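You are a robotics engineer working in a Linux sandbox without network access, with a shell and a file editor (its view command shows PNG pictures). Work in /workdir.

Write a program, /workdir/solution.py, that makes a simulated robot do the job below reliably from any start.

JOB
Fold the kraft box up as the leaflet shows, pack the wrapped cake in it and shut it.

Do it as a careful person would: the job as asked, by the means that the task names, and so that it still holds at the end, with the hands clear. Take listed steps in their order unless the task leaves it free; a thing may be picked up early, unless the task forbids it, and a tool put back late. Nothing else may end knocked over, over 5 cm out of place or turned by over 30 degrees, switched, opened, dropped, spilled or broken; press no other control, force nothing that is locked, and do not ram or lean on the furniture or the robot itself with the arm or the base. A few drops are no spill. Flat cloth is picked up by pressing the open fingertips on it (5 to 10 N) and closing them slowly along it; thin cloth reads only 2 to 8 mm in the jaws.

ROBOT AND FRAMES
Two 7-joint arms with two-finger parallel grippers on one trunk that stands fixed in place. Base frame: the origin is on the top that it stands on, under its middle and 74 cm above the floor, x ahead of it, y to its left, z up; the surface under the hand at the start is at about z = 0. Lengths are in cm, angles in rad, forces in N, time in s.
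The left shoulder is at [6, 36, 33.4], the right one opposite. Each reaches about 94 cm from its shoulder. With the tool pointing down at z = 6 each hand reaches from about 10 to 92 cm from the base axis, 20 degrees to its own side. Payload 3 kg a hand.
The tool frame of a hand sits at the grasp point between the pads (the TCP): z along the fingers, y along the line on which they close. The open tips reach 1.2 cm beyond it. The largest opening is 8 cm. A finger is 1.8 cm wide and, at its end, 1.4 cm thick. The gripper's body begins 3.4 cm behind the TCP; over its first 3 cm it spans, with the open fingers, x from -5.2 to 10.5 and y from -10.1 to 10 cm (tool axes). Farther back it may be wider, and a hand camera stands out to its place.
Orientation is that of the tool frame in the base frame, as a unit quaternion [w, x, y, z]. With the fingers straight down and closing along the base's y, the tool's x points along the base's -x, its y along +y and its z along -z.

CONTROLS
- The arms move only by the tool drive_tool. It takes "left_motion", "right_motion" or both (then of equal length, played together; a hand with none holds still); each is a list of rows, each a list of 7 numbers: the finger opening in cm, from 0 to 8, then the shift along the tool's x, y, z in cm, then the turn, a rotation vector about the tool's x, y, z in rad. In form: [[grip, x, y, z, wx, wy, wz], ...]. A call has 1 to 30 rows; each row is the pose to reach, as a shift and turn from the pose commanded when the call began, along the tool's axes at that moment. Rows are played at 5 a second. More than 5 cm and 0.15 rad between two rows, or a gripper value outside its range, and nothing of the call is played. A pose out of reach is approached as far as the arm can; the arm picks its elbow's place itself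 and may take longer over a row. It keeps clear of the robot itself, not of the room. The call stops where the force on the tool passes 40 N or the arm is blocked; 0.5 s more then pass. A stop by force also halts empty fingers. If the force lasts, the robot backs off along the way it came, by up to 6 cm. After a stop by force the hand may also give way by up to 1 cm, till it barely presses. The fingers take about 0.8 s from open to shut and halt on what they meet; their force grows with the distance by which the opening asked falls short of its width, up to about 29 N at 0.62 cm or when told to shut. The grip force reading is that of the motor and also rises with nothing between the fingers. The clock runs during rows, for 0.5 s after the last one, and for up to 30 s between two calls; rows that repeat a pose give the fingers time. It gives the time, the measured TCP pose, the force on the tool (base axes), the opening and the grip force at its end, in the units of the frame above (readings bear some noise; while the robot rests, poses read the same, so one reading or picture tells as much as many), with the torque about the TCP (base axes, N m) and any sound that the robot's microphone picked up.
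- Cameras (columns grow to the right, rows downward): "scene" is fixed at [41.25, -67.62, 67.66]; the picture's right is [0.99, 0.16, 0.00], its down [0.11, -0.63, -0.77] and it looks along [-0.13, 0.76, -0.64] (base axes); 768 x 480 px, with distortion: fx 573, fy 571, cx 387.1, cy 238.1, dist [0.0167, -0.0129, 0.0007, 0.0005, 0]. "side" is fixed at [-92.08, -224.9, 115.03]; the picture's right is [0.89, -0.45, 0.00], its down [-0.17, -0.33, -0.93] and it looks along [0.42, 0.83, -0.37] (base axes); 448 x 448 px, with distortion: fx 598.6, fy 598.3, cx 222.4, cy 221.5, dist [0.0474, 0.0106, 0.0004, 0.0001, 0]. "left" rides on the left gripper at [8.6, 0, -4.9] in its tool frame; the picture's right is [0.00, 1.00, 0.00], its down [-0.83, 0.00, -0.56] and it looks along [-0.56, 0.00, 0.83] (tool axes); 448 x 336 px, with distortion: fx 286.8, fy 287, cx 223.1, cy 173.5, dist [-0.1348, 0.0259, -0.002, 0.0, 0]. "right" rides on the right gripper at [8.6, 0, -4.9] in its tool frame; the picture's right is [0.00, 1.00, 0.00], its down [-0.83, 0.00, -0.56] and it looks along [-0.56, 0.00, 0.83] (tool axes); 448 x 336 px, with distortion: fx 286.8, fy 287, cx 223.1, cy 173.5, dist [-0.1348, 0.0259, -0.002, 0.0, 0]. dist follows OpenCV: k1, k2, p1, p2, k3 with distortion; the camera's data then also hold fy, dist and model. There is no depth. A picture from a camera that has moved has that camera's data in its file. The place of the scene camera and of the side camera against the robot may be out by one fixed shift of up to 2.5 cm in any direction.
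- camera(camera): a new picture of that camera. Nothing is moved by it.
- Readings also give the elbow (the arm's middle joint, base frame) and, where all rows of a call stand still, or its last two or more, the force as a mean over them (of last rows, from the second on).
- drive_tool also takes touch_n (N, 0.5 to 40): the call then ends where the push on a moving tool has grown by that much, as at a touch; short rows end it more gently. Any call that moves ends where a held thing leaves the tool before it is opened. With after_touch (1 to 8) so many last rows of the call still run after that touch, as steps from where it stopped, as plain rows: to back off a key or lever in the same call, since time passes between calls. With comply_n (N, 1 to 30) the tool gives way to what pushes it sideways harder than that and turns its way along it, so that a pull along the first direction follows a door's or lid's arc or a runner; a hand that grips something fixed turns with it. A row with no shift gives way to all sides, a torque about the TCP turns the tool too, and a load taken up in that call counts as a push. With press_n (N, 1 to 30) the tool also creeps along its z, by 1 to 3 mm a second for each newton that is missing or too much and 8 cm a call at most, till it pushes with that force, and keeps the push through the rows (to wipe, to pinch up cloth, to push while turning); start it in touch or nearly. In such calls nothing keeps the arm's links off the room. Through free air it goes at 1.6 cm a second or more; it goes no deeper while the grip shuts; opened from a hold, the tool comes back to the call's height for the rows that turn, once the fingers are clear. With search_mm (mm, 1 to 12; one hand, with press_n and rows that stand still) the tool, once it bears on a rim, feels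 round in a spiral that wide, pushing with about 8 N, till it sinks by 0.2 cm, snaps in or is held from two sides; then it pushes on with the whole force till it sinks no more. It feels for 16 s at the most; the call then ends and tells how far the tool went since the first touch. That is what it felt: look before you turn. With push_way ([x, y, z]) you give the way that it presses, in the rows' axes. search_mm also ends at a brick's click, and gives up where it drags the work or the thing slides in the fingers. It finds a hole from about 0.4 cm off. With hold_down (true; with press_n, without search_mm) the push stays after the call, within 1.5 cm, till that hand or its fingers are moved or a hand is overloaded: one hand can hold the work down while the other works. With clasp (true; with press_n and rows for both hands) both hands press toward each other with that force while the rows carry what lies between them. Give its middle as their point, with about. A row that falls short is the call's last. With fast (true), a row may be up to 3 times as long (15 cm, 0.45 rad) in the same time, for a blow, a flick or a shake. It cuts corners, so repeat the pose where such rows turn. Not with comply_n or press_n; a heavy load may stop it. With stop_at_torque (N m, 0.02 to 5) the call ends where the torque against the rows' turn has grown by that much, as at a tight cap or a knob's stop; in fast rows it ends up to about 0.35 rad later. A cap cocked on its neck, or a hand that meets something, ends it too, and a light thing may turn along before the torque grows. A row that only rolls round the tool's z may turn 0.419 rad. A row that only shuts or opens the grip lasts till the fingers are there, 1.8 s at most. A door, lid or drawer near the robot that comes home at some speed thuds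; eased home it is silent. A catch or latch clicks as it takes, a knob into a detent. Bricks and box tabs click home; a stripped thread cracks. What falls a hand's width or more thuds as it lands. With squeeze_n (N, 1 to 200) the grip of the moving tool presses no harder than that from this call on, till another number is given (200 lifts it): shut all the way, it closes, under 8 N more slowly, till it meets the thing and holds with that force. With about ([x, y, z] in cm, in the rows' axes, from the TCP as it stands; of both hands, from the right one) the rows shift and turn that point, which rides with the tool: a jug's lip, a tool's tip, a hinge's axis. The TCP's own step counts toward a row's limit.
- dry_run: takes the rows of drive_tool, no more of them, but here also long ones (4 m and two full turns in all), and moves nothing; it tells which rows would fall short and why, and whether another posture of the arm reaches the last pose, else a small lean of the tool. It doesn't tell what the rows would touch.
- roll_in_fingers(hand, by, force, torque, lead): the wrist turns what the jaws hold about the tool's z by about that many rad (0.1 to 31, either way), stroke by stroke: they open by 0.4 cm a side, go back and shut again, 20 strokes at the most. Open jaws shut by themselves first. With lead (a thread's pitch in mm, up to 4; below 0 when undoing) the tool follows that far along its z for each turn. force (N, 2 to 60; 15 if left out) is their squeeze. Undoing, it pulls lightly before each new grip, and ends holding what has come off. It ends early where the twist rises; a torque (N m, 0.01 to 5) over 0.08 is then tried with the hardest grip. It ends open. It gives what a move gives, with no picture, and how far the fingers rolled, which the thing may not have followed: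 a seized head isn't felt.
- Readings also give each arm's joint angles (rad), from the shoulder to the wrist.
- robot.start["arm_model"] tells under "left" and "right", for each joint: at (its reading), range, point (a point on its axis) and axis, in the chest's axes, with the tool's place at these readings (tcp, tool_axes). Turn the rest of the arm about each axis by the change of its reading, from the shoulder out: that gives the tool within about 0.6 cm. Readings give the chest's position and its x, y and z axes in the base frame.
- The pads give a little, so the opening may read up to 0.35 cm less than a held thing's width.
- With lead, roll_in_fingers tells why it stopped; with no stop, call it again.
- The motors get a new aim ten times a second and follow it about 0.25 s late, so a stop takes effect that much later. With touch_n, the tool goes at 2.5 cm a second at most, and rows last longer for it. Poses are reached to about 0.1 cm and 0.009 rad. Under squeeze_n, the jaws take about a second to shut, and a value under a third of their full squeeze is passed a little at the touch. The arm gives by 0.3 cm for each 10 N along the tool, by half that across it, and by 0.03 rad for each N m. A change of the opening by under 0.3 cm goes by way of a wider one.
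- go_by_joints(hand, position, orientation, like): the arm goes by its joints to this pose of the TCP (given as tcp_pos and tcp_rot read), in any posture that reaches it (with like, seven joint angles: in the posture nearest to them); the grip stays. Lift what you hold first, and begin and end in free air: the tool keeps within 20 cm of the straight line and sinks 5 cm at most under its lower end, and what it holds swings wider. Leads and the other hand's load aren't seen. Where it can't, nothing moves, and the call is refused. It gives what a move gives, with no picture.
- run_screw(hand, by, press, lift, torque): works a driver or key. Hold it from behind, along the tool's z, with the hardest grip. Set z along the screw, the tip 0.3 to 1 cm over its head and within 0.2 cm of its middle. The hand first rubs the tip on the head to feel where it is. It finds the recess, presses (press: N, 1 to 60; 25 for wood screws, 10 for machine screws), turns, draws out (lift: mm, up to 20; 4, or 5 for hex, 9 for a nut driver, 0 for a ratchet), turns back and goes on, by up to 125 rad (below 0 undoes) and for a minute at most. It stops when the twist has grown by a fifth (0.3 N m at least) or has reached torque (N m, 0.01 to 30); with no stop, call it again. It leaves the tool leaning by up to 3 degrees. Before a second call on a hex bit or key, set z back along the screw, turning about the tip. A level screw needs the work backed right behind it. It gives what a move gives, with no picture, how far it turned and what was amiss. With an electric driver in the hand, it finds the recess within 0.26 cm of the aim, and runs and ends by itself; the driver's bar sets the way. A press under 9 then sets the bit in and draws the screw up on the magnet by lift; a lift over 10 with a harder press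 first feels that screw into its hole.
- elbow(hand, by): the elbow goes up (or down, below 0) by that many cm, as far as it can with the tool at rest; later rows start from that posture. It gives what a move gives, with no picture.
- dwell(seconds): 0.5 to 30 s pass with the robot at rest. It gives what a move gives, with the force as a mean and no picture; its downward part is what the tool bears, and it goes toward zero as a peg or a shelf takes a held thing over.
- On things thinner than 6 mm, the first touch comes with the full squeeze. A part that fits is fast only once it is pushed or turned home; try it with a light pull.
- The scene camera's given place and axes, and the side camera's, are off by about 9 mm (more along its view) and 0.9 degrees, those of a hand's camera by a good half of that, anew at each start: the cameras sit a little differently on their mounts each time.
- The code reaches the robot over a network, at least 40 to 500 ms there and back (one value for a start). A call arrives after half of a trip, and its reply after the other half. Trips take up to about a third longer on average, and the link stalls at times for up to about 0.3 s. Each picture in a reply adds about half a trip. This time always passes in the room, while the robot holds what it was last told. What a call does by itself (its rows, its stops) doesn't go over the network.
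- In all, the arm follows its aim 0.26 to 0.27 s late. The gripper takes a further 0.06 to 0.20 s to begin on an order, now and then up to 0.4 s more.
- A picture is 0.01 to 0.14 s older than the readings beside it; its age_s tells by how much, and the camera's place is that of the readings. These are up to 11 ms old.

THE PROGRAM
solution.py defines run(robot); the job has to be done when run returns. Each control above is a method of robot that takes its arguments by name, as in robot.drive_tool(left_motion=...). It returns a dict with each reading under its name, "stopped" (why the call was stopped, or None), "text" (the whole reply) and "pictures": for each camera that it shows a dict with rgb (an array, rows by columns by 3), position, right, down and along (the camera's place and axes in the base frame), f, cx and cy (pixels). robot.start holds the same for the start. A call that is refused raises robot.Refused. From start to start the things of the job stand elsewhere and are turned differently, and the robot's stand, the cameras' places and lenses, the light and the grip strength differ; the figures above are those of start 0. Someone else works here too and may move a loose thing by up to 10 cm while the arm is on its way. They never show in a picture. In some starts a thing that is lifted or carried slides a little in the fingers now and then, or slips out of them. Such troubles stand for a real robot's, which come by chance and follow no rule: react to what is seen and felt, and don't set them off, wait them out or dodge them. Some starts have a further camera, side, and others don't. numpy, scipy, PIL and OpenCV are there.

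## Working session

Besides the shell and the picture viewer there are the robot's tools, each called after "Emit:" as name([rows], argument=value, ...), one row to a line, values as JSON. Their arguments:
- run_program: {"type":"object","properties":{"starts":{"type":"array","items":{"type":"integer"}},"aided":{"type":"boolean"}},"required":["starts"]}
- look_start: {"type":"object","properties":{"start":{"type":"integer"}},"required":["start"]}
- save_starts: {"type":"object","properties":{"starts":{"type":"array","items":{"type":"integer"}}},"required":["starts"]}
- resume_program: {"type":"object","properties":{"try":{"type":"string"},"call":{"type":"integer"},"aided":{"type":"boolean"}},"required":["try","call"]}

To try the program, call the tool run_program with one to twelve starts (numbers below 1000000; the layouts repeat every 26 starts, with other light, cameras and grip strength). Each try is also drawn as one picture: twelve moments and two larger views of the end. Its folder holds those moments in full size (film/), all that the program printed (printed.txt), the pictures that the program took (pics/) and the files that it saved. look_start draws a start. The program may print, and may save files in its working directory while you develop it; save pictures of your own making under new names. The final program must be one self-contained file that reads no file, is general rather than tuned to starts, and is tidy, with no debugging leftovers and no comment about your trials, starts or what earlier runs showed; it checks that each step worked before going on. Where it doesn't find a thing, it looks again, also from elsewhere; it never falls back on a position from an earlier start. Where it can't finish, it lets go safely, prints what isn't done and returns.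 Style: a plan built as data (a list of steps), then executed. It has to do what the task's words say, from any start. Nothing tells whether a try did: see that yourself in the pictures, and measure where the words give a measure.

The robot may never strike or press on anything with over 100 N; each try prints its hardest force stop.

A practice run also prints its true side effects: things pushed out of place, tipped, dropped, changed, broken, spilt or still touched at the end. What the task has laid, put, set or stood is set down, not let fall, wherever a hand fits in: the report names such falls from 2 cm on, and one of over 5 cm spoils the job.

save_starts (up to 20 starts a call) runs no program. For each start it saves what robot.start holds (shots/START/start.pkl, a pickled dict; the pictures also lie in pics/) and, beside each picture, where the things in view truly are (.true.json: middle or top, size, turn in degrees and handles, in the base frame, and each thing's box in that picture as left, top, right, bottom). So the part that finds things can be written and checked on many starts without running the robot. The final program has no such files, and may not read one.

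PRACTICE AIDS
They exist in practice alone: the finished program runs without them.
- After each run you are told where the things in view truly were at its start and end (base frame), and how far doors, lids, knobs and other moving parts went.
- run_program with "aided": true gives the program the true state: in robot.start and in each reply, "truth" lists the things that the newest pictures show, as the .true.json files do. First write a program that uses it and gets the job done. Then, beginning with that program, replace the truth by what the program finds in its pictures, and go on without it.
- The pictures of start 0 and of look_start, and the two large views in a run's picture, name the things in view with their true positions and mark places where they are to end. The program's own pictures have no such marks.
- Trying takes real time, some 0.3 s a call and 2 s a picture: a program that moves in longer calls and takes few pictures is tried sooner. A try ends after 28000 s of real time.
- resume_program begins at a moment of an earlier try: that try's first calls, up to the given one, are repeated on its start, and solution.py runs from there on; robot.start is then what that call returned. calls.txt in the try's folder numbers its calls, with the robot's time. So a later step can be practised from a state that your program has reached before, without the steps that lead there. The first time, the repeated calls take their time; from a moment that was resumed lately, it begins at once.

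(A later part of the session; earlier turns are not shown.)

```bash
cd /workdir && ls && wc -l src/* && cat first.py
```

```text
c12.txt
c9.txt
chain.py
chain_all.txt
ck_174.pkl
cs.py
cs.txt
diag.py
e1.py
e2.py
e3.py
e4.py
e5.py
e6.py
ed.py
f1.txt
f2.txt
feas.py
feas1.py
feas2.py
first.py
geo.py
kin.py
last.sh
lay.pkl
lay.py
lg.sh
lib0.py
lib1.py
log.txt
mk.py
mk2.py
motions.pkl
pics
pl.py
q1.py
q10.py
q11.py
q12.py
q2.py
q20.py
q21.py
q22.py
q3.py
q30.py
q31.py
q32.py
q33.py
q34.py
q35.py
q36.py
q37.py
q4.py
q5.py
q6.py
q7.py
q8.py
q9.py
runs
shots
show.sh
sm.py
solution.py
src
src_old10
src_old11
src_old12
src_old13
src_old14
src_old15
src_old8
src_old9
start0
summ.py
t1.py
t2.py
t3.py
t_a.py
t_b.py
t_c.py
t_d.py
t_e.py
t_s.py
t_x.py
t_x0.py
t_x1.py
t_x2.py
v1.py
v2.py
v3.py
v4.py
v5.py
v6.py
v7.py
v8.py
vb.py
vis.py
vw.py
   176 src/a_geo.py
   126 src/b_arm.py
   352 src/c_ops.py
   364 src/d_plan.py
   101 src/e_rig.py
   292 src/f_see.py
   616 src/g_run.py
    76 src/x_dev.py
  2103 total
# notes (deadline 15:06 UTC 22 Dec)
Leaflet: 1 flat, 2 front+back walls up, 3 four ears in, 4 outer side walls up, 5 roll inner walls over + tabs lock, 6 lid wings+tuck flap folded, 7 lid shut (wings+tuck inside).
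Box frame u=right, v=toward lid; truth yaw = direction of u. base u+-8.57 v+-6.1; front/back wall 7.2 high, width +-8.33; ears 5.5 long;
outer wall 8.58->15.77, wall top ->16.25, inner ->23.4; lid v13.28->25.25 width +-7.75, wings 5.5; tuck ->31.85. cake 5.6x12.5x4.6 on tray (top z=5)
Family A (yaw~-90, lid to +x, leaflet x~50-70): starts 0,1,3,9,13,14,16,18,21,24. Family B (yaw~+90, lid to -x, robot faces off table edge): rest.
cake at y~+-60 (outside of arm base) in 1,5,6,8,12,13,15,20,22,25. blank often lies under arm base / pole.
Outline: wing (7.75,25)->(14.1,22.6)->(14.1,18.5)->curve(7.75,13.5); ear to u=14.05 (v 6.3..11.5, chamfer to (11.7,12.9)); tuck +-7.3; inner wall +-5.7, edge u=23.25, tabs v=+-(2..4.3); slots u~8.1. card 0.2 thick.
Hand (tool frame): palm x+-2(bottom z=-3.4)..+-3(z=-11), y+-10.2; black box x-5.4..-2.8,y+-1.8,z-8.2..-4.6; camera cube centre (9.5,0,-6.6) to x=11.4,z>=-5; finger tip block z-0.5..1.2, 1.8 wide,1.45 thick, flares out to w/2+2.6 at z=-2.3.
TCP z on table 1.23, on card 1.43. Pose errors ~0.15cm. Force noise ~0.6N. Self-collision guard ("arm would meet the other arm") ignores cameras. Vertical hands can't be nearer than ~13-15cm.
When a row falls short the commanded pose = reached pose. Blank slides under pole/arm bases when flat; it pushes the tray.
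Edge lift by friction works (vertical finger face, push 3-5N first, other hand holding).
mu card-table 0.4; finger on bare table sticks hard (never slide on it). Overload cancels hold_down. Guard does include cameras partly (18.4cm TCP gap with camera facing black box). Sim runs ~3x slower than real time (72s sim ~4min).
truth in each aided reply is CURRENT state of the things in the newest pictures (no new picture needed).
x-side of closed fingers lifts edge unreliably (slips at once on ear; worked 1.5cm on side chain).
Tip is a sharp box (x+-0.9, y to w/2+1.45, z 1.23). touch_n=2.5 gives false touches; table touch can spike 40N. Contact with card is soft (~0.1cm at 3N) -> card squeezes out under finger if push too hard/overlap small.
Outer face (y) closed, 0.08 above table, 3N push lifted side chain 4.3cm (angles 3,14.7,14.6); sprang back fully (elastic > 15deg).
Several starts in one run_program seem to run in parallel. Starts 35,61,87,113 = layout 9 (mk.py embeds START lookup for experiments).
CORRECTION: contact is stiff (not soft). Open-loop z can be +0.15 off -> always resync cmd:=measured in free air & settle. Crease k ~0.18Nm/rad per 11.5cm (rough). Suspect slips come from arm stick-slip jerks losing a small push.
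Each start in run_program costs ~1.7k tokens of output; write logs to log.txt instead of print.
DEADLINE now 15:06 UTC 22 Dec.
WORKS: edge lift, closed fingers x-face vertical, TCP z 1.27-1.31 (settled on measured), over-push 0.35cm (~7N), arc about hinge -> wing carried to 68deg on its end face.
Crease: 68.5->32.2 rest; 89.2->43.3; 29.7->10; i.e. rest ~0.536*(peak-8.4); no recovery with time. Chain (side flap) lift works w/ outer face over-push .25, lost at ~53deg total when radius too large. Wing pinch across width fails.
from diag import *
t=time.time(); jobs=variants(lift_flap,{},*PLAN[0][2:]); print(len(jobs),'%.1f s'%(time.time()-t))
for s in map(int,sys.argv[1:]):
    room,place=room_of(s); t=time.time(); r=Routes(room,place,{},None)
    try: job,w,legs,spare=choose(r,jobs); p=legs[-1][1][-1] if legs else place
    except Failed: print(s,'NONE'); continue
    print(s,(place*[1,1,57.3]).round(),'->',(p*[1,1,57.3]).round(),w,job['choice'],'spare %.1f'%spare,len(legs),why(room,p,job,w,{}) if spare<1.5 else '','%.0fs'%(time.time()-t),flush=True)
```

```bash
cd /workdir && cat src/a_geo.py src/b_arm.py
```

```text
import re
from contextlib import suppress
from functools import partial
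from itertools import dropwhile, groupby, product

import cv2
import numpy as np
from scipy import ndimage, optimize, sparse
from scipy.linalg import block_diag
from scipy.sparse.csgraph import dijkstra
from scipy.spatial import cKDTree
from scipy.spatial.transform import Rotation

rad, norm = np.radians, np.linalg.norm
EU, EV, UP = np.eye(3)
SIDE = {'left': 1, 'right': -1}
OTHER = {'left': 'right', 'right': 'left'}


class Failed(Exception):
    """A step did not do what it should."""


class Blocked(Failed):
    """There is no room for a move."""


class Refused(Failed):
    """The robot did not take a call."""


# ---------------------------------------------------------------- geometry

def vec(*x):
    return np.array(x, float)


def unit(v):
    return v / np.maximum(norm(v, axis=-1, keepdims=True), 1e-9)


def dot(a, b):
    return (a * b).sum(-1, keepdims=True)


def cos(degrees):
    return np.cos(rad(degrees))


def sin(degrees):
    return np.sin(rad(degrees))


def wrap(angle):
    return (angle + np.pi) % (2 * np.pi) - np.pi


def turn(rotvec):
    return Rotation.from_rotvec(rotvec).as_matrix()


def rotvec(R):
    return Rotation.from_matrix(R).as_rotvec()


def yawed(yaw):
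    c, s, o = np.cos(yaw), np.sin(yaw), np.zeros_like(yaw)
    return np.stack([c, -s, o, s, c, o, o, o, o + 1], -1).reshape(np.shape(yaw) + (3, 3))


def tool(z, x):
    """Tool axes with the fingers along z and the camera on the side of x."""
    z = unit(np.asarray(z, float))
    x = unit(x - z * (x @ z))
    return np.c_[x, np.cross(z, x), z]


def placed(place, points):
    """Points of a thing that stands at place (x, y, yaw), in the base frame; place may be an array."""
    return points @ np.swapaxes(yawed(place[..., 2]), -1, -2) + (place * [1, 1, 0])[..., None, :]


def posed(place, p, R):
    """A tool pose given in the frame of a thing at place, in the base frame."""
    Z = yawed(place[..., 2])
    return Z @ p + place * [1, 1, 0], Z @ R


def strides(a, b, step, angle=0.14):
    """The number of steps that the way from one waypoint (position, axes, opening) to another takes."""
    return max(1, int(np.ceil(max(norm(b[0] - a[0]) / step, norm(rotvec(a[1].T @ b[1])) / angle) - 1e-6)))


def between(a, b, count):
    """Waypoints in even steps from one waypoint to another."""
    spin, shares = rotvec(a[1].T @ b[1]), np.arange(1, count + 1) / count
    return [(a[0] + k * (b[0] - a[0]), a[1] @ turn(k * spin), a[2] + k * (b[2] - a[2])) for k in shares]


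def apart(a, b):
    """How far two places of the box are from each other, at about its walls."""
    return norm([*(a - b)[:2], 12 * wrap(a[2] - b[2])])


def around(corners, step):
    """Points along a closed outline, at most step apart."""
    corners = np.asarray(corners, float)
    return np.concatenate([np.linspace(a, b, int(np.ceil(norm(b - a) / step)), endpoint=False)
                           for a, b in zip(corners, np.roll(corners, -1, 0))])


def rect(u0, u1, v0, v1):
    return [(u0, v0), (u1, v0), (u1, v1), (u0, v1)]


# ---------------------------------------------------------------- the card
# Box frame: the middle of the base, u to the right, v toward the lid, z up.

CARD = 0.2
HALF_U, HALF_V, WALL = 8.58, 6.1, 7.18
EAR_U, TOP, INNER = 8.33, 0.48, 7.0
LID_V, LID, WING_U, WING, TUCK = HALF_V + WALL, 11.97, 7.75, 6.35, 6.6
TRAY, CAKE, LEAFLET = vec(13, 19, 1.2), vec(5.6, 12.5, 4.6), vec(42, 19.3, 26.5)
CAKE_GRIP, TRAY_FLOOR = 4.15, 0.4


def cut_panels():
    """Each panel of the flat blank: its parent, a point on its crease, its way out, its outline."""
    tuck_v, top_u = LID_V + LID, HALF_U + WALL
    tuck = [(7.35, 0), (7.35, 4.9), (6.8, 6.15), (5.5, TUCK + 0.1)]
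    panels = {
        'base': (None, None, None, rect(-HALF_U, HALF_U, -HALF_V, HALF_V)),
        'front': ('base', -HALF_V * EV, -EV, rect(-EAR_U, EAR_U, -LID_V, -HALF_V)),
        'back': ('base', HALF_V * EV, EV, rect(-EAR_U, EAR_U, HALF_V, LID_V)),
        'lid': ('back', LID_V * EV, EV, rect(-WING_U, WING_U, LID_V, tuck_v)),
        'tuck': ('lid', tuck_v * EV, EV, [(s * u, tuck_v + v) for s in (1, -1) for u, v in tuck[::s]])}
    ear = [(EAR_U, 6.3), (14, 6.3), (14, 11.5), (11.7, 12.9), (EAR_U, 13.1)]
    wing = [(WING_U, 13.5), (10, 14.1), (12, 15.6), (14.15, 18.4), (14.15, 22.5), (WING_U, 24.9)]
    inner = [(top_u + TOP + u, v) for u, v in ((0, -5.9), (INNER, -5.55), (INNER, 5.55), (0, 5.9))]
    for s in (1, -1):
        for name, parent, crease, outline in (
                ('front ear', 'front', EAR_U, [(u, -v) for u, v in ear]),
                ('back ear', 'back', EAR_U, ear),
                ('wing', 'lid', WING_U, wing),
                ('outer', 'base', HALF_U, rect(HALF_U, top_u, -HALF_V, HALF_V)),
                ('top', ('outer', s), top_u, rect(top_u, top_u + TOP, -HALF_V, HALF_V)),
                ('inner', ('top', s), top_u + TOP, inner)):
            panels[name, s] = (parent, s * crease * EU, s * EU, [(s * u, v) for u, v in outline])
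    return panels


PANELS = cut_panels()


def hinged(angles):
    """Turn and shift of every panel from its flat place, for crease angles in degrees."""
    frames = {}
    for name, (parent, crease, way, _) in PANELS.items():
        R, t = np.eye(3), CARD / 2 * UP
        if parent:
            R, t = frames[parent]
            bend = turn(np.cross(way, UP) * rad(angles.get(name, 0)))
            R, t = R @ bend, t + R @ (crease - bend @ crease)
        frames[name] = R, t
    return frames


def folded(angles):
    """Corners of every panel in the box frame."""
    return {name: np.pad(PANELS[name][3], ((0, 0), (0, 1))) @ R.T + t for name, (R, t) in hinged(angles).items()}


def card_points(*states):
    """Points along the card's edges, in all of the given states of its creases."""
    points = np.concatenate([around(c, 2.5) for angles in states for c in folded(angles).values()])
    return points[np.unique(np.round(points / 2.0), axis=0, return_index=True)[1]]


# ---------------------------------------------------------------- the arms

HAND = np.array(
    [(0, 0, 0, 1.6), (0, 0, -2.6, 2.4)]
    + [(0, y, z, 3.0) for y in (-7.4, -3.7, 0, 3.7, 7.4) for z in (-6.2, -9)]
    + [(-3.6, 0, -6.6, 2.4), (5, 0, -8, 1.9), (7.4, 0, -7.3, 1.9), (9.7, 0, -6.6, 2.1)]
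    + [(0, 0, -14, 4.6), (0, 0, -18, 4.6), (0, 0, -22, 4.9), (0, 0, -25, 5.5)])
RADII = np.r_[HAND[:, 3], 4.8, 5.4, 6.2, 5.6, 5.2, 6.5, 6.5, 6.5, 7, 6.5, 6.5]
SWAY = np.r_[0.5 + 0 * HAND[:, 3], 0.5, 0.5, 0.5, 0.6, 0.7, 1, 1, 1.2, 1.2, 1, 0.7]
LOWEST, HIGHEST = vec(-2.8, -1.65, -2.8, 0.75, -2.75, -0.5, -3.54), vec(2.8, 1.65, 2.8, 3.03, 2.75, 3, 1.97)
LEVER, ARM_LEVER = vec(10, 10, 10, 30, 10, 15, 15), vec(55, 55, 35, 45, 25, 25, 11)
LINKS = np.array([(0, 0, 0), (0, 0, 0), (0, 0, 31.6), (8.25, 0, 0), (-8.25, 0, 38.4), (0, 0, 0), (-8.8, 0, 10.7)])


def shoulder(hand):
    return vec(6, 36 * SIDE[hand], 33.4)


def cover(hand, p, R, elbow, wrist, fore, y6):
    """Centres of the spheres that cover an arm; fore runs along the forearm and y6 along the wrist's hinge."""
    S, mid, bulge = shoulder(hand), wrist - 22 * fore, -SIDE[hand] * y6
    links = [(p - 20.7 * R[..., 2] + wrist) / 2, wrist, *(wrist + (8 - k / 12) * bulge - k * fore for k in (0, 6, 12)),
             mid, (2 * mid + elbow) / 3, (mid + 2 * elbow) / 3, elbow, (2 * elbow + S) / 3, (elbow + 2 * S) / 3]
    return np.concatenate([p[..., None, :] + HAND[:, :3] @ np.swapaxes(R, -1, -2), np.stack(links, -2)], -2)


def linked(hand, q):
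    """Tool poses for rows of joint angles, and each joint's place, frame and axis."""
    p, R, joints = shoulder(hand), np.eye(3), []
    for i, link in enumerate(LINKS):
        axis = EV if i % 2 else -SIDE[hand] * UP
        p, R = p + R @ link, R @ turn(q[:, i:i + 1] * axis)
        joints.append((p, R, R @ axis))
    return p + 10 * R[..., 2], R, joints


def forward(hand, q):
    """Tool poses and covering spheres for rows of joint angles."""
    p, R, joints = linked(hand, q)
    return p, R, cover(hand, p, R, joints[3][0], joints[4][0], joints[4][1][..., 2], joints[4][1][..., 1])


def follow(hand, q, p, R):
    """Rows of joint angles after the tool has been driven to poses close by: the arm takes the least change of its joints."""
    for _ in range(2):
        at, axes, joints = linked(hand, q)
        J = np.stack([np.c_[np.cross(axis, at - point) / 100, axis] for point, _, axis in joints], -1)
        miss = np.c_[(p - at) / 100, rotvec(R @ np.swapaxes(axes, 1, 2))]
        q = q + dot(np.swapaxes(J, 1, 2), np.linalg.solve(J @ np.swapaxes(J, 1, 2) + 1e-5 * np.eye(6), miss[..., None]).swapaxes(1, 2))[..., 0]
    return q


def spun(v, axis, angle):
    along = dot(v, axis) * axis
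    return along + np.cos(angle) * (v - along) + np.sin(angle) * np.cross(axis, v)


def spare_reach(q):
    """How far joint angles are from the ends of their ranges, roughly in cm at the tool."""
    return np.minimum((q - LOWEST) * LEVER, (HIGHEST - q) * LEVER).min(-1)


def posture(hand, p, R):
    """The elbow-up posture for tool poses: joint angles, spare reach, spheres."""
    s, S, x, z = SIDE[hand], shoulder(hand), R[..., 0], R[..., 2]
    a, b = np.hypot(31.6, 8.25), np.hypot(38.4, 8.25)
    lead_a, lead_b = np.arctan2(8.25, 31.6), np.arctan2(8.25, 38.4)
    flange = p - 20.7 * z
    offset = ahead = unit(np.cross(z, np.cross(UP, flange - S)))
    aside = np.cross(ahead, z)
    for last in (False, False, False, True):
        wrist = flange - 8.8 * offset
        d = wrist - S
        out, D = unit(d * [1, 1, 0]), np.clip(norm(d, axis=-1, keepdims=True), 8, 71.5)
        q2 = np.arctan2(dot(d, out), d[..., 2:]) - np.arccos((a * a + D * D - b * b) / (2 * a * D)) - lead_a
        q4 = np.pi + lead_a + lead_b - np.arccos((a * a + b * b - D * D) / (2 * a * b))
        fore = out * np.sin(q2 + q4) + UP * np.cos(q2 + q4)
        if not last:
            u, v = dot(fore, ahead), dot(fore, aside)
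            offset = unit(v * aside + ahead * (u + (0.3 - np.minimum(u, 0)) * np.maximum(1 - (v / 0.4) ** 2, 0)))
    line, y6 = unit(d), np.cross(offset, z)
    level = dot(fore, line) * dot(line, y6)
    u, v = dot(fore, y6) - level, dot(np.cross(line, fore), y6)
    share = -level / np.maximum(np.hypot(u, v), 1e-9)
    swing = np.arctan2(v, u) - np.copysign(np.arccos(np.clip(share, -1, 1)), v)
    fore, y4, upper, bent = (spun(w, line, swing) for w in (
        fore, np.cross(UP, out), *(out * np.sin(k) + UP * np.cos(k) for k in (q2, q2 + lead_a))))
    y2 = unit(np.cross(UP, upper + 1e-6 * out))
    y2 = y2 * np.copysign(1, dot(y2, y4))
    q = np.concatenate([
        s * np.arctan2(y2[..., :1], y2[..., 1:2]), np.arctan2(dot(upper, np.cross(y2, UP)), upper[..., 2:]),
        -s * np.arctan2(dot(y4, np.cross(upper, y2)), dot(y4, y2)), q4,
        -s * np.arctan2(dot(y6, np.cross(fore, y4)), dot(y6, y4)), np.arctan2(dot(fore, offset), dot(fore, z)),
        wrap(-s * np.arctan2(dot(x, y6), -dot(x, offset)) + 0.785) - 0.785], -1)
    spare = np.minimum.reduce([spare_reach(q), 10 * (1 - abs(swing[..., 0])), 20 * (0.97 - abs(share[..., 0]))])
    return q, spare, cover(hand, p, R, S + a * bent, wrist, fore, y6)


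def arm_gap(P, Q, radii=RADII):
    """Least gap between two arms' spheres."""
    d = (P * P).sum(-1)[..., :, None] + (Q * Q).sum(-1)[..., None, :] - 2 * P @ np.swapaxes(Q, -1, -2)
    return (np.sqrt(np.maximum(d, 0)) - radii[:, None] - radii).min((-1, -2))


def body_gap(P, own=0):
    """Distance of points to the robot's mast and its arms' columns, but for the column on side own."""
    x, y, z = P[..., 0], P[..., 1], P[..., 2]
    d = np.minimum(np.maximum(np.hypot(np.maximum(x, np.minimum(0, x + 8)), y) - 5.5, z - 11),
                   np.hypot((x + 0.4 * np.maximum(z - 8, 0)) * 0.93, y) - np.interp(z, [12, 22], [3.3, 5.4]))
    for s in (1, -1):
        d = np.minimum(d, np.maximum(np.hypot(np.maximum(x - 6, np.minimum(0, x + 1)), y - 36 * s) - 9.3, z - 14))
        if s != own:
            r = np.hypot(x - 6, y - 36 * s)
            d = np.minimum(d, np.minimum(np.maximum(r - 7.5, z - 33), np.hypot(r, z - 33.4) - 14.8))
    return d


def block_gap(P, place, size, sloped=False):
    """Distance of points to a block on the table; a sloped one leans back along its y."""
    X = (P - place * [1, 1, 0]) @ yawed(place[2])
    u, v, w = abs(X[..., 0]) - size[0] / 2, abs(X[..., 1]) - size[1] / 2, X[..., 2] - size[2]
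    d = np.sqrt(np.maximum(u, 0) ** 2 + np.maximum(v, 0) ** 2 + np.maximum(w, 0) ** 2)
    d = d + np.minimum(np.maximum(np.maximum(u, v), w), 0)
    return np.maximum(d, 0.46 * X[..., 2] - 0.89 * (X[..., 1] + size[1] / 2)) if sloped else d
```

```bash
cd /workdir && cat src/c_ops.py
```

```text
# ---------------------------------------------------------------- the folds, as data
# A fold is a list of moves in the box frame. A move is (kind, paths, options); paths gives each of the
# roles 'work' and 'hold' its waypoints (position, axes, opening).

TIP, FINGER_X, FINGER_Y = 1.23, 0.9, 1.45
BOTH = 1, -1
FOOTING = rect(-6, 6, -4, 4)
PINCHES = {'front': [(0, 0, 1), (0, 0, -1), (1, 30, 1), (-1, 30, 1)],
           'tuck': [(0, 0, 1), (0, 0, -1), (1, 25, 1), (-1, 25, 1), (1, 25, -1), (-1, 25, -1)]}
PRESSES = [(u, v, yaw) for u, v in ((0, 0), (0, 19), (0, -9.5), (12, 0), (-12, 0), (19.5, 0), (-19.5, 0))
           for yaw in (0, 90, 180, 270)]
# Ways to hold the blank down beside the working hand: turn, lean, side of the camera, sideways shift.
STAYS = sorted({(s * yaw, lean, flip, s * off) for s in BOTH for yaw, lean, flips, off in (
    (0, 10, BOTH, 0), (0, 25, BOTH, 0), (0, 40, [-1], 0), (30, 10, BOTH, 0), (30, 40, [-1], 0),
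    (30, 40, [-1], -3.5), (55, 25, BOTH, 0), (55, 25, [1], -3.5)) for flip in flips})


def move(kind, options=None, **paths):
    return kind, {role: p if isinstance(p, list) else [p] for role, p in paths.items()}, options or {}


def pause(seconds):
    return move('wait', dict(seconds=seconds))


def fold(moves, states, after, grasp=None, ground=FOOTING, void=(), mishaps=(), trust=0.04):
    """states: the crease angles that the card passes through; after: those it ends with, or else mishaps;
    grasp: how the other hand holds the box meanwhile; ground, void: points that must and must not be over the table;
    trust: how much it counts for the outcome that the moves went through."""
    ground, void = (np.array([(*point[:2], 0) for point in points], float) for points in (ground, void))
    return dict(moves=moves, states=states, after=after, grasp=grasp, ground=ground, void=void, mishaps=mishaps, trust=trust)


def rest(angle):
    """The angle that a crease springs back to."""
    return round(0.62 * (angle - 10))


def shifted(way, by, opening=None):
    return way[0] + by, way[1], way[2] if opening is None else opening


def backed(way, by, opening=None):
    return shifted(way, -by * way[1][:, 2], opening)


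def on_panel(angles, name, point, z, x, opening=0):
    """A waypoint that is fixed to a panel; point, z and x are given as the blank lies flat."""
    R, t = hinged(angles)[name]
    return R @ point + t, R @ tool(z, x), opening


def chain(back, pitch, heading):
    """Crease angles from the slopes of the back wall, the lid and the tuck flap."""
    return {'back': back, 'lid': pitch - back, 'tuck': heading - pitch}


def while_held(state, flap):
    if flap == 'front':
        return {'front': 90}
    if state.get('back', 0) < 30:
        return chain(0, 0, 68)
    return chain(84, 3, 68)


def pinch_way(angles, flap, end, lean, flip):
    """The jaws on a raised flap: at its middle, or toward one end and leaning away over it."""
    _, crease, way, _ = PANELS[flap]
    depth, off = (6.6 if end else 6.3, 5.5) if flap == 'front' else (5.1 if end else 4.7, 4.3)
    along = (end or 1) * EU
    return on_panel(angles, flap, crease + depth * way + end * off * EU, -sin(lean) * along - cos(lean) * way, flip * along)


def press_way(u, v, yaw):
    """An edge of the shut fingers on the flat card."""
    R = tool(-UP, vec(cos(yaw), sin(yaw), 0)) @ turn(rad(15) * EU)
    return vec(u, v, CARD) - R @ vec(0, FINGER_Y, TIP), R, 0


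def grasp_way(state, grasp):
    return press_way(*grasp) if grasp in PRESSES else pinch_way(while_held(state, grasp[0]), *grasp)


def pinch_path(state, grasp):
    """The waypoints from a free flap to the flap as it is held; the first has the jaws at a slant that they can take."""
    flap, held = grasp[0], while_held(state, grasp[0])
    free = {name: state.get(name, 0) for name in held}
    slope = sum(free.values())
    near = {**free, flap: free[flap] + np.clip(slope, 62, 105) - slope}
    path = [pinch_way({n: near[n] + k * (held[n] - near[n]) for n in held}, *grasp) for k in np.linspace(0, 1, 5)]
    return [(pinch_way(free, *grasp)[0], *path[0][1:]), *path]


def hand_gap(way, points):
    """Gap between the body of a hand and raised points of the card."""
    centres, points = way[0] + HAND[2:, :3] @ way[1].T, points[points[:, 2] > 1]
    return (cKDTree(points).query(centres)[0] - HAND[2:, 3]).min()


def rolled(way, side, angle, pivot):
    """A waypoint that rides on the box as its one side is lifted about a line pivot cm toward the other."""
    R, at = turn(-side * rad(angle) * EV), -side * pivot * EU
    return at + R @ (way[0] - at), R @ way[1], way[2]


def nose_on(angles, name, along, flip):
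    """Gives the waypoints that put the side of the shut fingers behind a flap, r cm from its crease."""
    parent, crease, way, _ = PANELS[name]
    Rp, tp = hinged(angles)[parent]

    def nose(angle, r, lean=22, lift=0.0):
        R = tool(-sin(lean) * way - cos(lean) * UP, flip * way)
        corner = (r * cos(angle) + 0.1 * sin(angle)) * way + (r * sin(angle) - 0.1 * cos(angle) + lift) * UP
        return Rp @ (crease + along + corner - R @ vec(-flip * FINGER_X, 0, TIP)) + tp, Rp @ R, 0

    return nose


def jaws_at(way, flip, point, across, lean, opening):
    """Jaws that close along way and lean out along it; point lies on the line of their tips, across cm beyond its middle."""
    z, y = -sin(lean) * way - cos(lean) * UP, cos(lean) * way - sin(lean) * UP
    return point - TIP * z - across * y, tool(z, flip * np.cross(way, UP)), opening


def astride(way, flip, near, far):
    """Jaws that have one fingertip on each of two points."""
    lean = np.degrees(np.arctan2(near[2] - far[2], (far - near) @ way))
    return jaws_at(way, flip, (near + far) / 2, 0, lean, norm(far - near))


def leave(nose, angle):
    return move('go', work=[nose(a, 4.5) for a in np.linspace(angle - 20, angle / 2 - 15, 4)] + [nose(angle / 2 - 5, 11, 10)])


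def lift_flap(state, name, share, flip, how, overhang):
    """Hold the blank down and push a flap upright with the side of the fingers. They get under its edge
    where it juts out over the table or is raised already; else they first draw it up by pushing on it."""
    _, crease, way, _ = PANELS[name]
    edge, goal, along = (WALL, 105, 6 * share) if name == 'front' else (TUCK, 112, 4.4 * share)
    hold_turn, hold_lean, hold_flip, off = how
    off *= -way[1]
    if 'back' in state or state.get(name, 0) > 35 or abs(along + off) > 6.1 or overhang and name != 'front':
        return None
    nose, away = nose_on({}, name, along * EU, flip), yawed(rad(hold_turn)) @ -way
    R = tool(-sin(hold_lean) * away - cos(hold_lean) * UP, hold_flip * away)
    stay = crease + (along + off) * EU - 11.2 * way + CARD * UP - R @ vec(hold_flip * FINGER_X, 0, TIP), R, 4
    ground, void, force = [*FOOTING, crease + 3 * way, crease - 12 * way], [], 12
    if overhang:
        ground, void = rect(-6, 6, 2, 6), [crease + 4.5 * way + (along + 1.5 * s) * EU for s in BOTH]
        under = [nose(-15, edge + 2, 40), nose(-13, edge - 0.4, 40), nose(-6, edge - 0.6, 38), nose(2, edge - 0.6, 34)]
        start = [move('enter', work=nose(0, edge + 2.5, 40, 6)), move('feel', dict(force=10), work=under)]
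    elif state.get(name, 0) > 10:
        start = [move('enter', work=nose(0, edge + 1.5, lift=10)), move('go', work=nose(9, edge + 1.2))]
    else:
        force, start = 27, [
            move('enter', work=nose(0, edge + 0.9, 0, 7)),
            move('settle', work=[nose(0, edge + 0.8, 0, lift) for lift in (0.7, 0.25, 0.05)]),
            move('catch', dict(force=12.5), work=nose(0, edge - 0.65, 0, 0.05)),
            move('go', work=[nose(a, edge - 0.65, 0, 0.05) for a in np.linspace(7, 42, 6)]),
            move('go', work=[nose(0, edge + 1.5, 10, 5), nose(9, edge + 1.2)])]
    over = [nose(a, np.interp(a, [9, 50, 100], [edge - 0.6, edge - 2, 3.8]), np.interp(a, [9, 35], [22 + 9 * overhang, 22]))
            for a in np.linspace(9, goal, goal // 7)]
    moves = [move('enter', hold=shifted(stay, 7 * UP)), move('press', dict(force=force), hold=stay), *start,
             move('go', work=over), pause(4), leave(nose, goal), move('go', hold=shifted(stay, 8 * UP))]
    states = [{**state, name: a} for a in (0, 45, 90, goal)]
    if hand_gap(stay, card_points(*states[1:])) > 0.8:
        return fold(moves, states[:3], {name: rest(goal)}, None, ground, void, [{name: 22}])


def raise_walls(state, pinch, along, flip):
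    """Fold the front wall flat and hold the base by it; push the lid up to it by the tuck flap, so the back wall folds."""
    grasp, nose = ('tuck', *pinch), nose_on({}, 'front', along * EU, flip)

    def tuck(back, pitch, heading):
        return pinch_way(chain(back, pitch, heading), *grasp)

    def taut(angle):
        return shifted(tuck(angle, angle, 56 + 0.6 * angle), vec(0, 0.7, 0.5 * sin(angle)))

    over = [(b, max(b - 136, -12), 62) for b in (60, 75, 90, 105, 120, 130, 138)]
    moves = [
        move('enter', work=nose(30, WALL + 0.8, 3, 7)),
        move('go', work=[nose(30, WALL + 0.8, 3, -0.8), *(nose(a, WALL, 3, -1.2) for a in (45, 60, 75, 90))]
             + [nose(a, 5, (a - 84) / 3) for a in range(100, 151, 10)]),
        move('bear', dict(force=13), work=[]),
        move('go', dict(step=2.5), hold=[taut(a) for a in (3, 3, 3, 10, 20, 30, 40, 50, 60, 70)]),
        pause(4),
        move('go', dict(step=4.9), hold=[*map(taut, (60, 50, 40, 30, 20, 12)), tuck(27, 1, 58)]),
        move('go', dict(step=1), hold=tuck(45, -12, 60)),
        move('go', dict(step=1.5), hold=[tuck(*k) for k in over]),
        pause(5),
        move('go', hold=[tuck(b, 3, 68) for b in (120, 105, 84)]),
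        move('lift', work=[]),
        move('go', work=[nose(a, 4.5, (a - 80) / 3) for a in (145, 120, 95, 80)] + [nose(85, 11, 0)])]
    front = {'front': 95, **{('front ear', s): -35 for s in BOTH}}
    after = {**front, **chain(66, -11, 49)}
    states = [state, {**state, 'front': 90, **chain(70, 70, 98)}, {**state, **after}]
    if state.get('back', 0) < 50 and all(state.get((name, s), 0) < 65 for name in ('front ear', 'back ear') for s in BOTH):
        return fold(moves, states, after, grasp, [*FOOTING, (0, 6)], mishaps=[front, {**front, **chain(25, -15, 48)}, after])


def turn_ear(state, pinch, wall, s, flip):
    """Take an ear between the fingers from above and turn it well past square."""
    name, w = (wall + ' ear', s), 1 if wall == 'back' else -1
    now = state.get(name, 0)

    def fork(angle, opening=0, lift=0):
        point = vec(s * (EAR_U + 4.2), w * (HALF_V + 5.4 + lift), 0)
        return on_panel({wall: 88, name: angle}, name, point, -w * EV, flip * s * EU, opening)

    moves = [
        move('go', hold=pinch_way(chain(87, 3, 68), 'tuck', *pinch)),
        move('enter', work=fork(now, 5, 8)),
        move('feel', dict(force=10), work=fork(now, 5)),
        move('pinch', dict(force=10), work=fork(now)),
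        move('feel', dict(force=18), work=[fork(a) for a in np.linspace(now, 140, 10)[1:]]),
        move('check', work=[]),
        pause(5),
        move('go', work=[fork(a) for a in (125, 110, 95, 82)] + [fork(82, 2.5)] * 3 + [fork(82, 2.5, 6)])]
    if now < 65 and state.get(('outer', s), 0) < 80:
        states = [{**state, **while_held(state, 'tuck')}]
        return fold(moves, states, {name: 81}, ('tuck', *pinch), mishaps=[{name: 35}, {name: 81}], trust=0.4)


def roll_side(state, pinch, s, flip):
    """Tip the box to get under a side's three panels, curl them over the ears and squeeze the inner wall home."""
    def at(u, z):
        return vec(s * u, 0, z)

    def inner(outer, heading, r):
        mid = (outer + heading) / 2
        return at(HALF_U + WALL * cos(outer) + TOP * cos(mid) + r * cos(heading) + 0.1 * sin(heading),
                  0.1 + WALL * sin(outer) + TOP * sin(mid) + r * sin(heading) - 0.1 * cos(heading))

    def vee(outer, heading, r, height):
        return astride(s * EU, flip, inner(outer, heading, r), at(HALF_U + height * cos(outer) + 0.1, 0.1 + height * sin(outer)))

    jaws = partial(jaws_at, s * EU, flip)
    grasp = ('tuck', *pinch)
    stay = pinch_way(chain(83, 22, 75), *grasp)
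    lifts = [(8, jaws(at(21, 3.5), 4, 30, 8)), (4, jaws(at(20.6, 5), 4, 30, 8)), (0, jaws(inner(24, 42, 5.2), 4, 28, 8))]
    curl = [jaws(inner(o, h, 5), g / 2, 25, g) for o, h, g in ((36, 62, 8), (48, 84, 7), (60, 108, 6), (72, 132, 5), (82, 155, 4))]
    again = [jaws(inner(o, h, 5), -3.5 - FINGER_Y, 40, 7) for o, h in ((45, 85), (58, 110), (68, 132))]
    squeeze = [vee(*k) for k in ((76, 152, 4.5, 5.7), (85, 180, 4.3, 5), (89, 210, 4.3, 4), (90, 240, 4.3, 3.3), (90, 258, 4.3, 3.1))]
    home = jaws(at(HALF_U - TOP / 2, 3.4), 0, 0, 0.1)
    behind = [jaws(at(20, 15), -5, 35, 7), jaws(at(19, 10), -5, 40, 7)]
    scoop = [
        move('go', hold=stay),
        move('travel', work=jaws(at(26.5, 9), 4, 30, 8)),
        move('go', hold=rolled(stay, s, 10, 11)),
        move('settle', work=jaws(at(24.5, 4.5), 4, 30, 8)),
        move('go', dict(step=1.5), work=[jaws(at(23, 1.6), 4, 30, 8), jaws(at(21.1, 1.6), 4, 30, 8)]),
        move('go', dict(step=1.5), work=[w for _, w in lifts], hold=[rolled(stay, s, a, 11) for a, _ in lifts]),
        *[move('go', dict(step=1.5), work=w) for w in curl],
        pause(2),
        move('go', work=[curl[-2], curl[-3], jaws(at(17, 11), 3.5, 25, 7), jaws(at(19, 16), 3.5, 30, 7), *behind])]
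    moves = [
        *(scoop if state.get(('outer', s), 0) < 35 else [move('go', hold=stay), move('travel', work=behind[1])]),
        *[move('go', dict(step=1.5), work=w) for w in again],
        *[move('go', dict(step=1), work=w) for w in squeeze],
        move('click', work=home),
        move('go', work=[shifted(home, 0, 3), shifted(home, 0, 3), shifted(home, 9 * UP, 3)]),
        move('go', hold=grasp_way(state, grasp))]
    held = {**state, **while_held(state, 'tuck')}
    shut = {'back': 85, 'lid': -85, 'front': 85, **{(name, s): 90 for name in ('outer', 'top', 'inner', 'front ear', 'back ear')}}
    mishaps = [dict(zip([('outer', s), ('top', s), ('inner', s)], angles))
               for angles in ((2, 30, 0), (20, 8, 3), (48, 22, 5), (50, 30, 60), (79, 65, 110))]
    mishaps[0].update({(ear, s): 64 for ear in ('front ear', 'back ear')})  # an ear that has sprung out keeps the wall down
    if state.get(('outer', s), 0) < 80:
        states = [held, {**held, ('outer', s): 10}, {**held, ('outer', s): 40, ('top', s): 15}]
        return fold(moves, states, shut, grasp, mishaps=mishaps, trust=0.6)


def fold_wing(state, pinch, s, flip):
    """Hold the lid out level by the tuck flap, and push a wing so far over that it springs back to square."""
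    held, name = {**state, **while_held(state, 'tuck')}, ('wing', s)
    nose = nose_on(held, name, 17.3 * EV, flip)
    over = [nose(a, 4.2, np.interp(a, [30, 90, 160], [45, 25, 19])) for a in np.linspace(-20, 160, 16)]
    under = [nose(a, r, 45) for a, r in ((-25, WING + 2.5), (-35, WING + 0.7), (-38, 5.3))]
    moves = [move('enter', work=nose(0, WING + 2.5, 45, 4)), move('go', dict(step=2), work=under + over),
             pause(4), leave(nose, 160)]
    if state.get(name, 0) < 85:
        return fold(moves, [held, {**held, name: 90}], {name: 93}, ('tuck', *pinch), mishaps=[{name: 45}, {name: 93}])


def cake_grip(along, flip, lean=0, askew=0):
    """The jaws across the cake, in the cake's frame."""
    return vec(0, along, CAKE_GRIP), yawed(rad(askew)) @ tool(-UP, flip * EV) @ turn(rad(lean) * EV), 8


def lower_cake(state, flip):
    """Set the cake down in the middle of the box."""
    grip = vec(0, 0.1, CARD + CAKE_GRIP), tool(-UP, flip * EU), 0
    moves = [move('travel', work=shifted(grip, 9.5 * UP)), move('set down', work=shifted(grip, 0, 6.6)),
             move('go', work=shifted(grip, 11 * UP, 6.6))]
    if 'cake' not in state:
        return fold(moves, [state], {'cake': 1})


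def shut_lid(state, flip):
    """Swing the lid up by its tuck flap; then ride it down between the jaws, which bend the flap in behind the front wall."""
    def out(angle):
        return vec(0, cos(angle), sin(angle))

    def on_lid(pitch, from_end):
        return vec(0, HALF_V, 0.1) + WALL * out(85) + (LID - from_end) * out(pitch) + 0.1 * out(pitch - 90)

    def on_tuck(pitch, bend, r, off=0.0):
        return on_lid(pitch, 0) - 0.1 * out(pitch - 90) + r * out(pitch + bend) + (0.1 + off) * out(pitch + bend - 90)

    def shove(pitch, bend, r, lean):
        off = FINGER_Y / 2 * abs(sin(pitch + bend + lean))
        return jaws_at(EV, flip, on_tuck(pitch, bend, r, off), -4 - FINGER_Y / 2, lean, 8)

    def ride(pitch, bend, from_end, r):
        return astride(EV, flip, on_tuck(pitch, bend, r), on_lid(pitch, from_end))

    def push(pitch, from_end, lean):
        return jaws_at(EV, flip, on_lid(pitch, from_end), 4, lean, 8)

    def slowly(*ways):
        return [move('go', dict(step=0.7), work=list(ways))]

    swing = [shove(p, 57 + p / 10, np.interp(p, [0, 70, 106], [3.8, 4.3, 5.6]), max(25, 40 - p / 3)) for p in range(2, 107, 13)]
    behind = shifted(swing[0], 2.5 * EV)
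    moves = [
        move('enter', work=backed(behind, 7)),
        move('go', work=behind),
        *slowly(*swing),
        *slowly(*(ride(*k) for k in ((114, 70, 3.4, 5.2), (120, 82, 4.2, 5.3), (125, 96, 4.6, 5.3), (129, 109, 4.8, 5.3)))),
        pause(3),
        *slowly(*(ride(pitch, 109, 4.8, 5.3) for pitch in (135, 141, 146))),
        *slowly(ride(153, 107, 5.5, 4.1)),
        *slowly(*(push(*k) for k in ((158, 6, -6), (165, 5.5, 0), (172, 4, 0)))),
        move('touch', dict(force=6), work=push(184, 3, 0)),
        pause(8),
        move('go', work=shifted(push(180, 3, 0), 9 * UP))]
    after = {'lid': 95, 'tuck': 85}
    if state['back'] + state['lid'] < 170:
        states = [state, {**state, 'lid': 5}, {**state, **after}]
        return fold(moves, states, after, mishaps=[*({'lid': angle} for angle in (-40, 0, 35, 65)), after])


def above_table(job):
    ways = [way for _, paths, _ in job['moves'] for path in paths.values() for way in path]
    return min((p[2] + HAND[2:, :3] @ R[2] - HAND[2:, 3]).min() for p, R, _ in ways) > 0


def variants(build, state, *choices):
    return [dict(job, choice=c) for c in product(*choices) if (job := build(state, *c)) and above_table(job)]
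```

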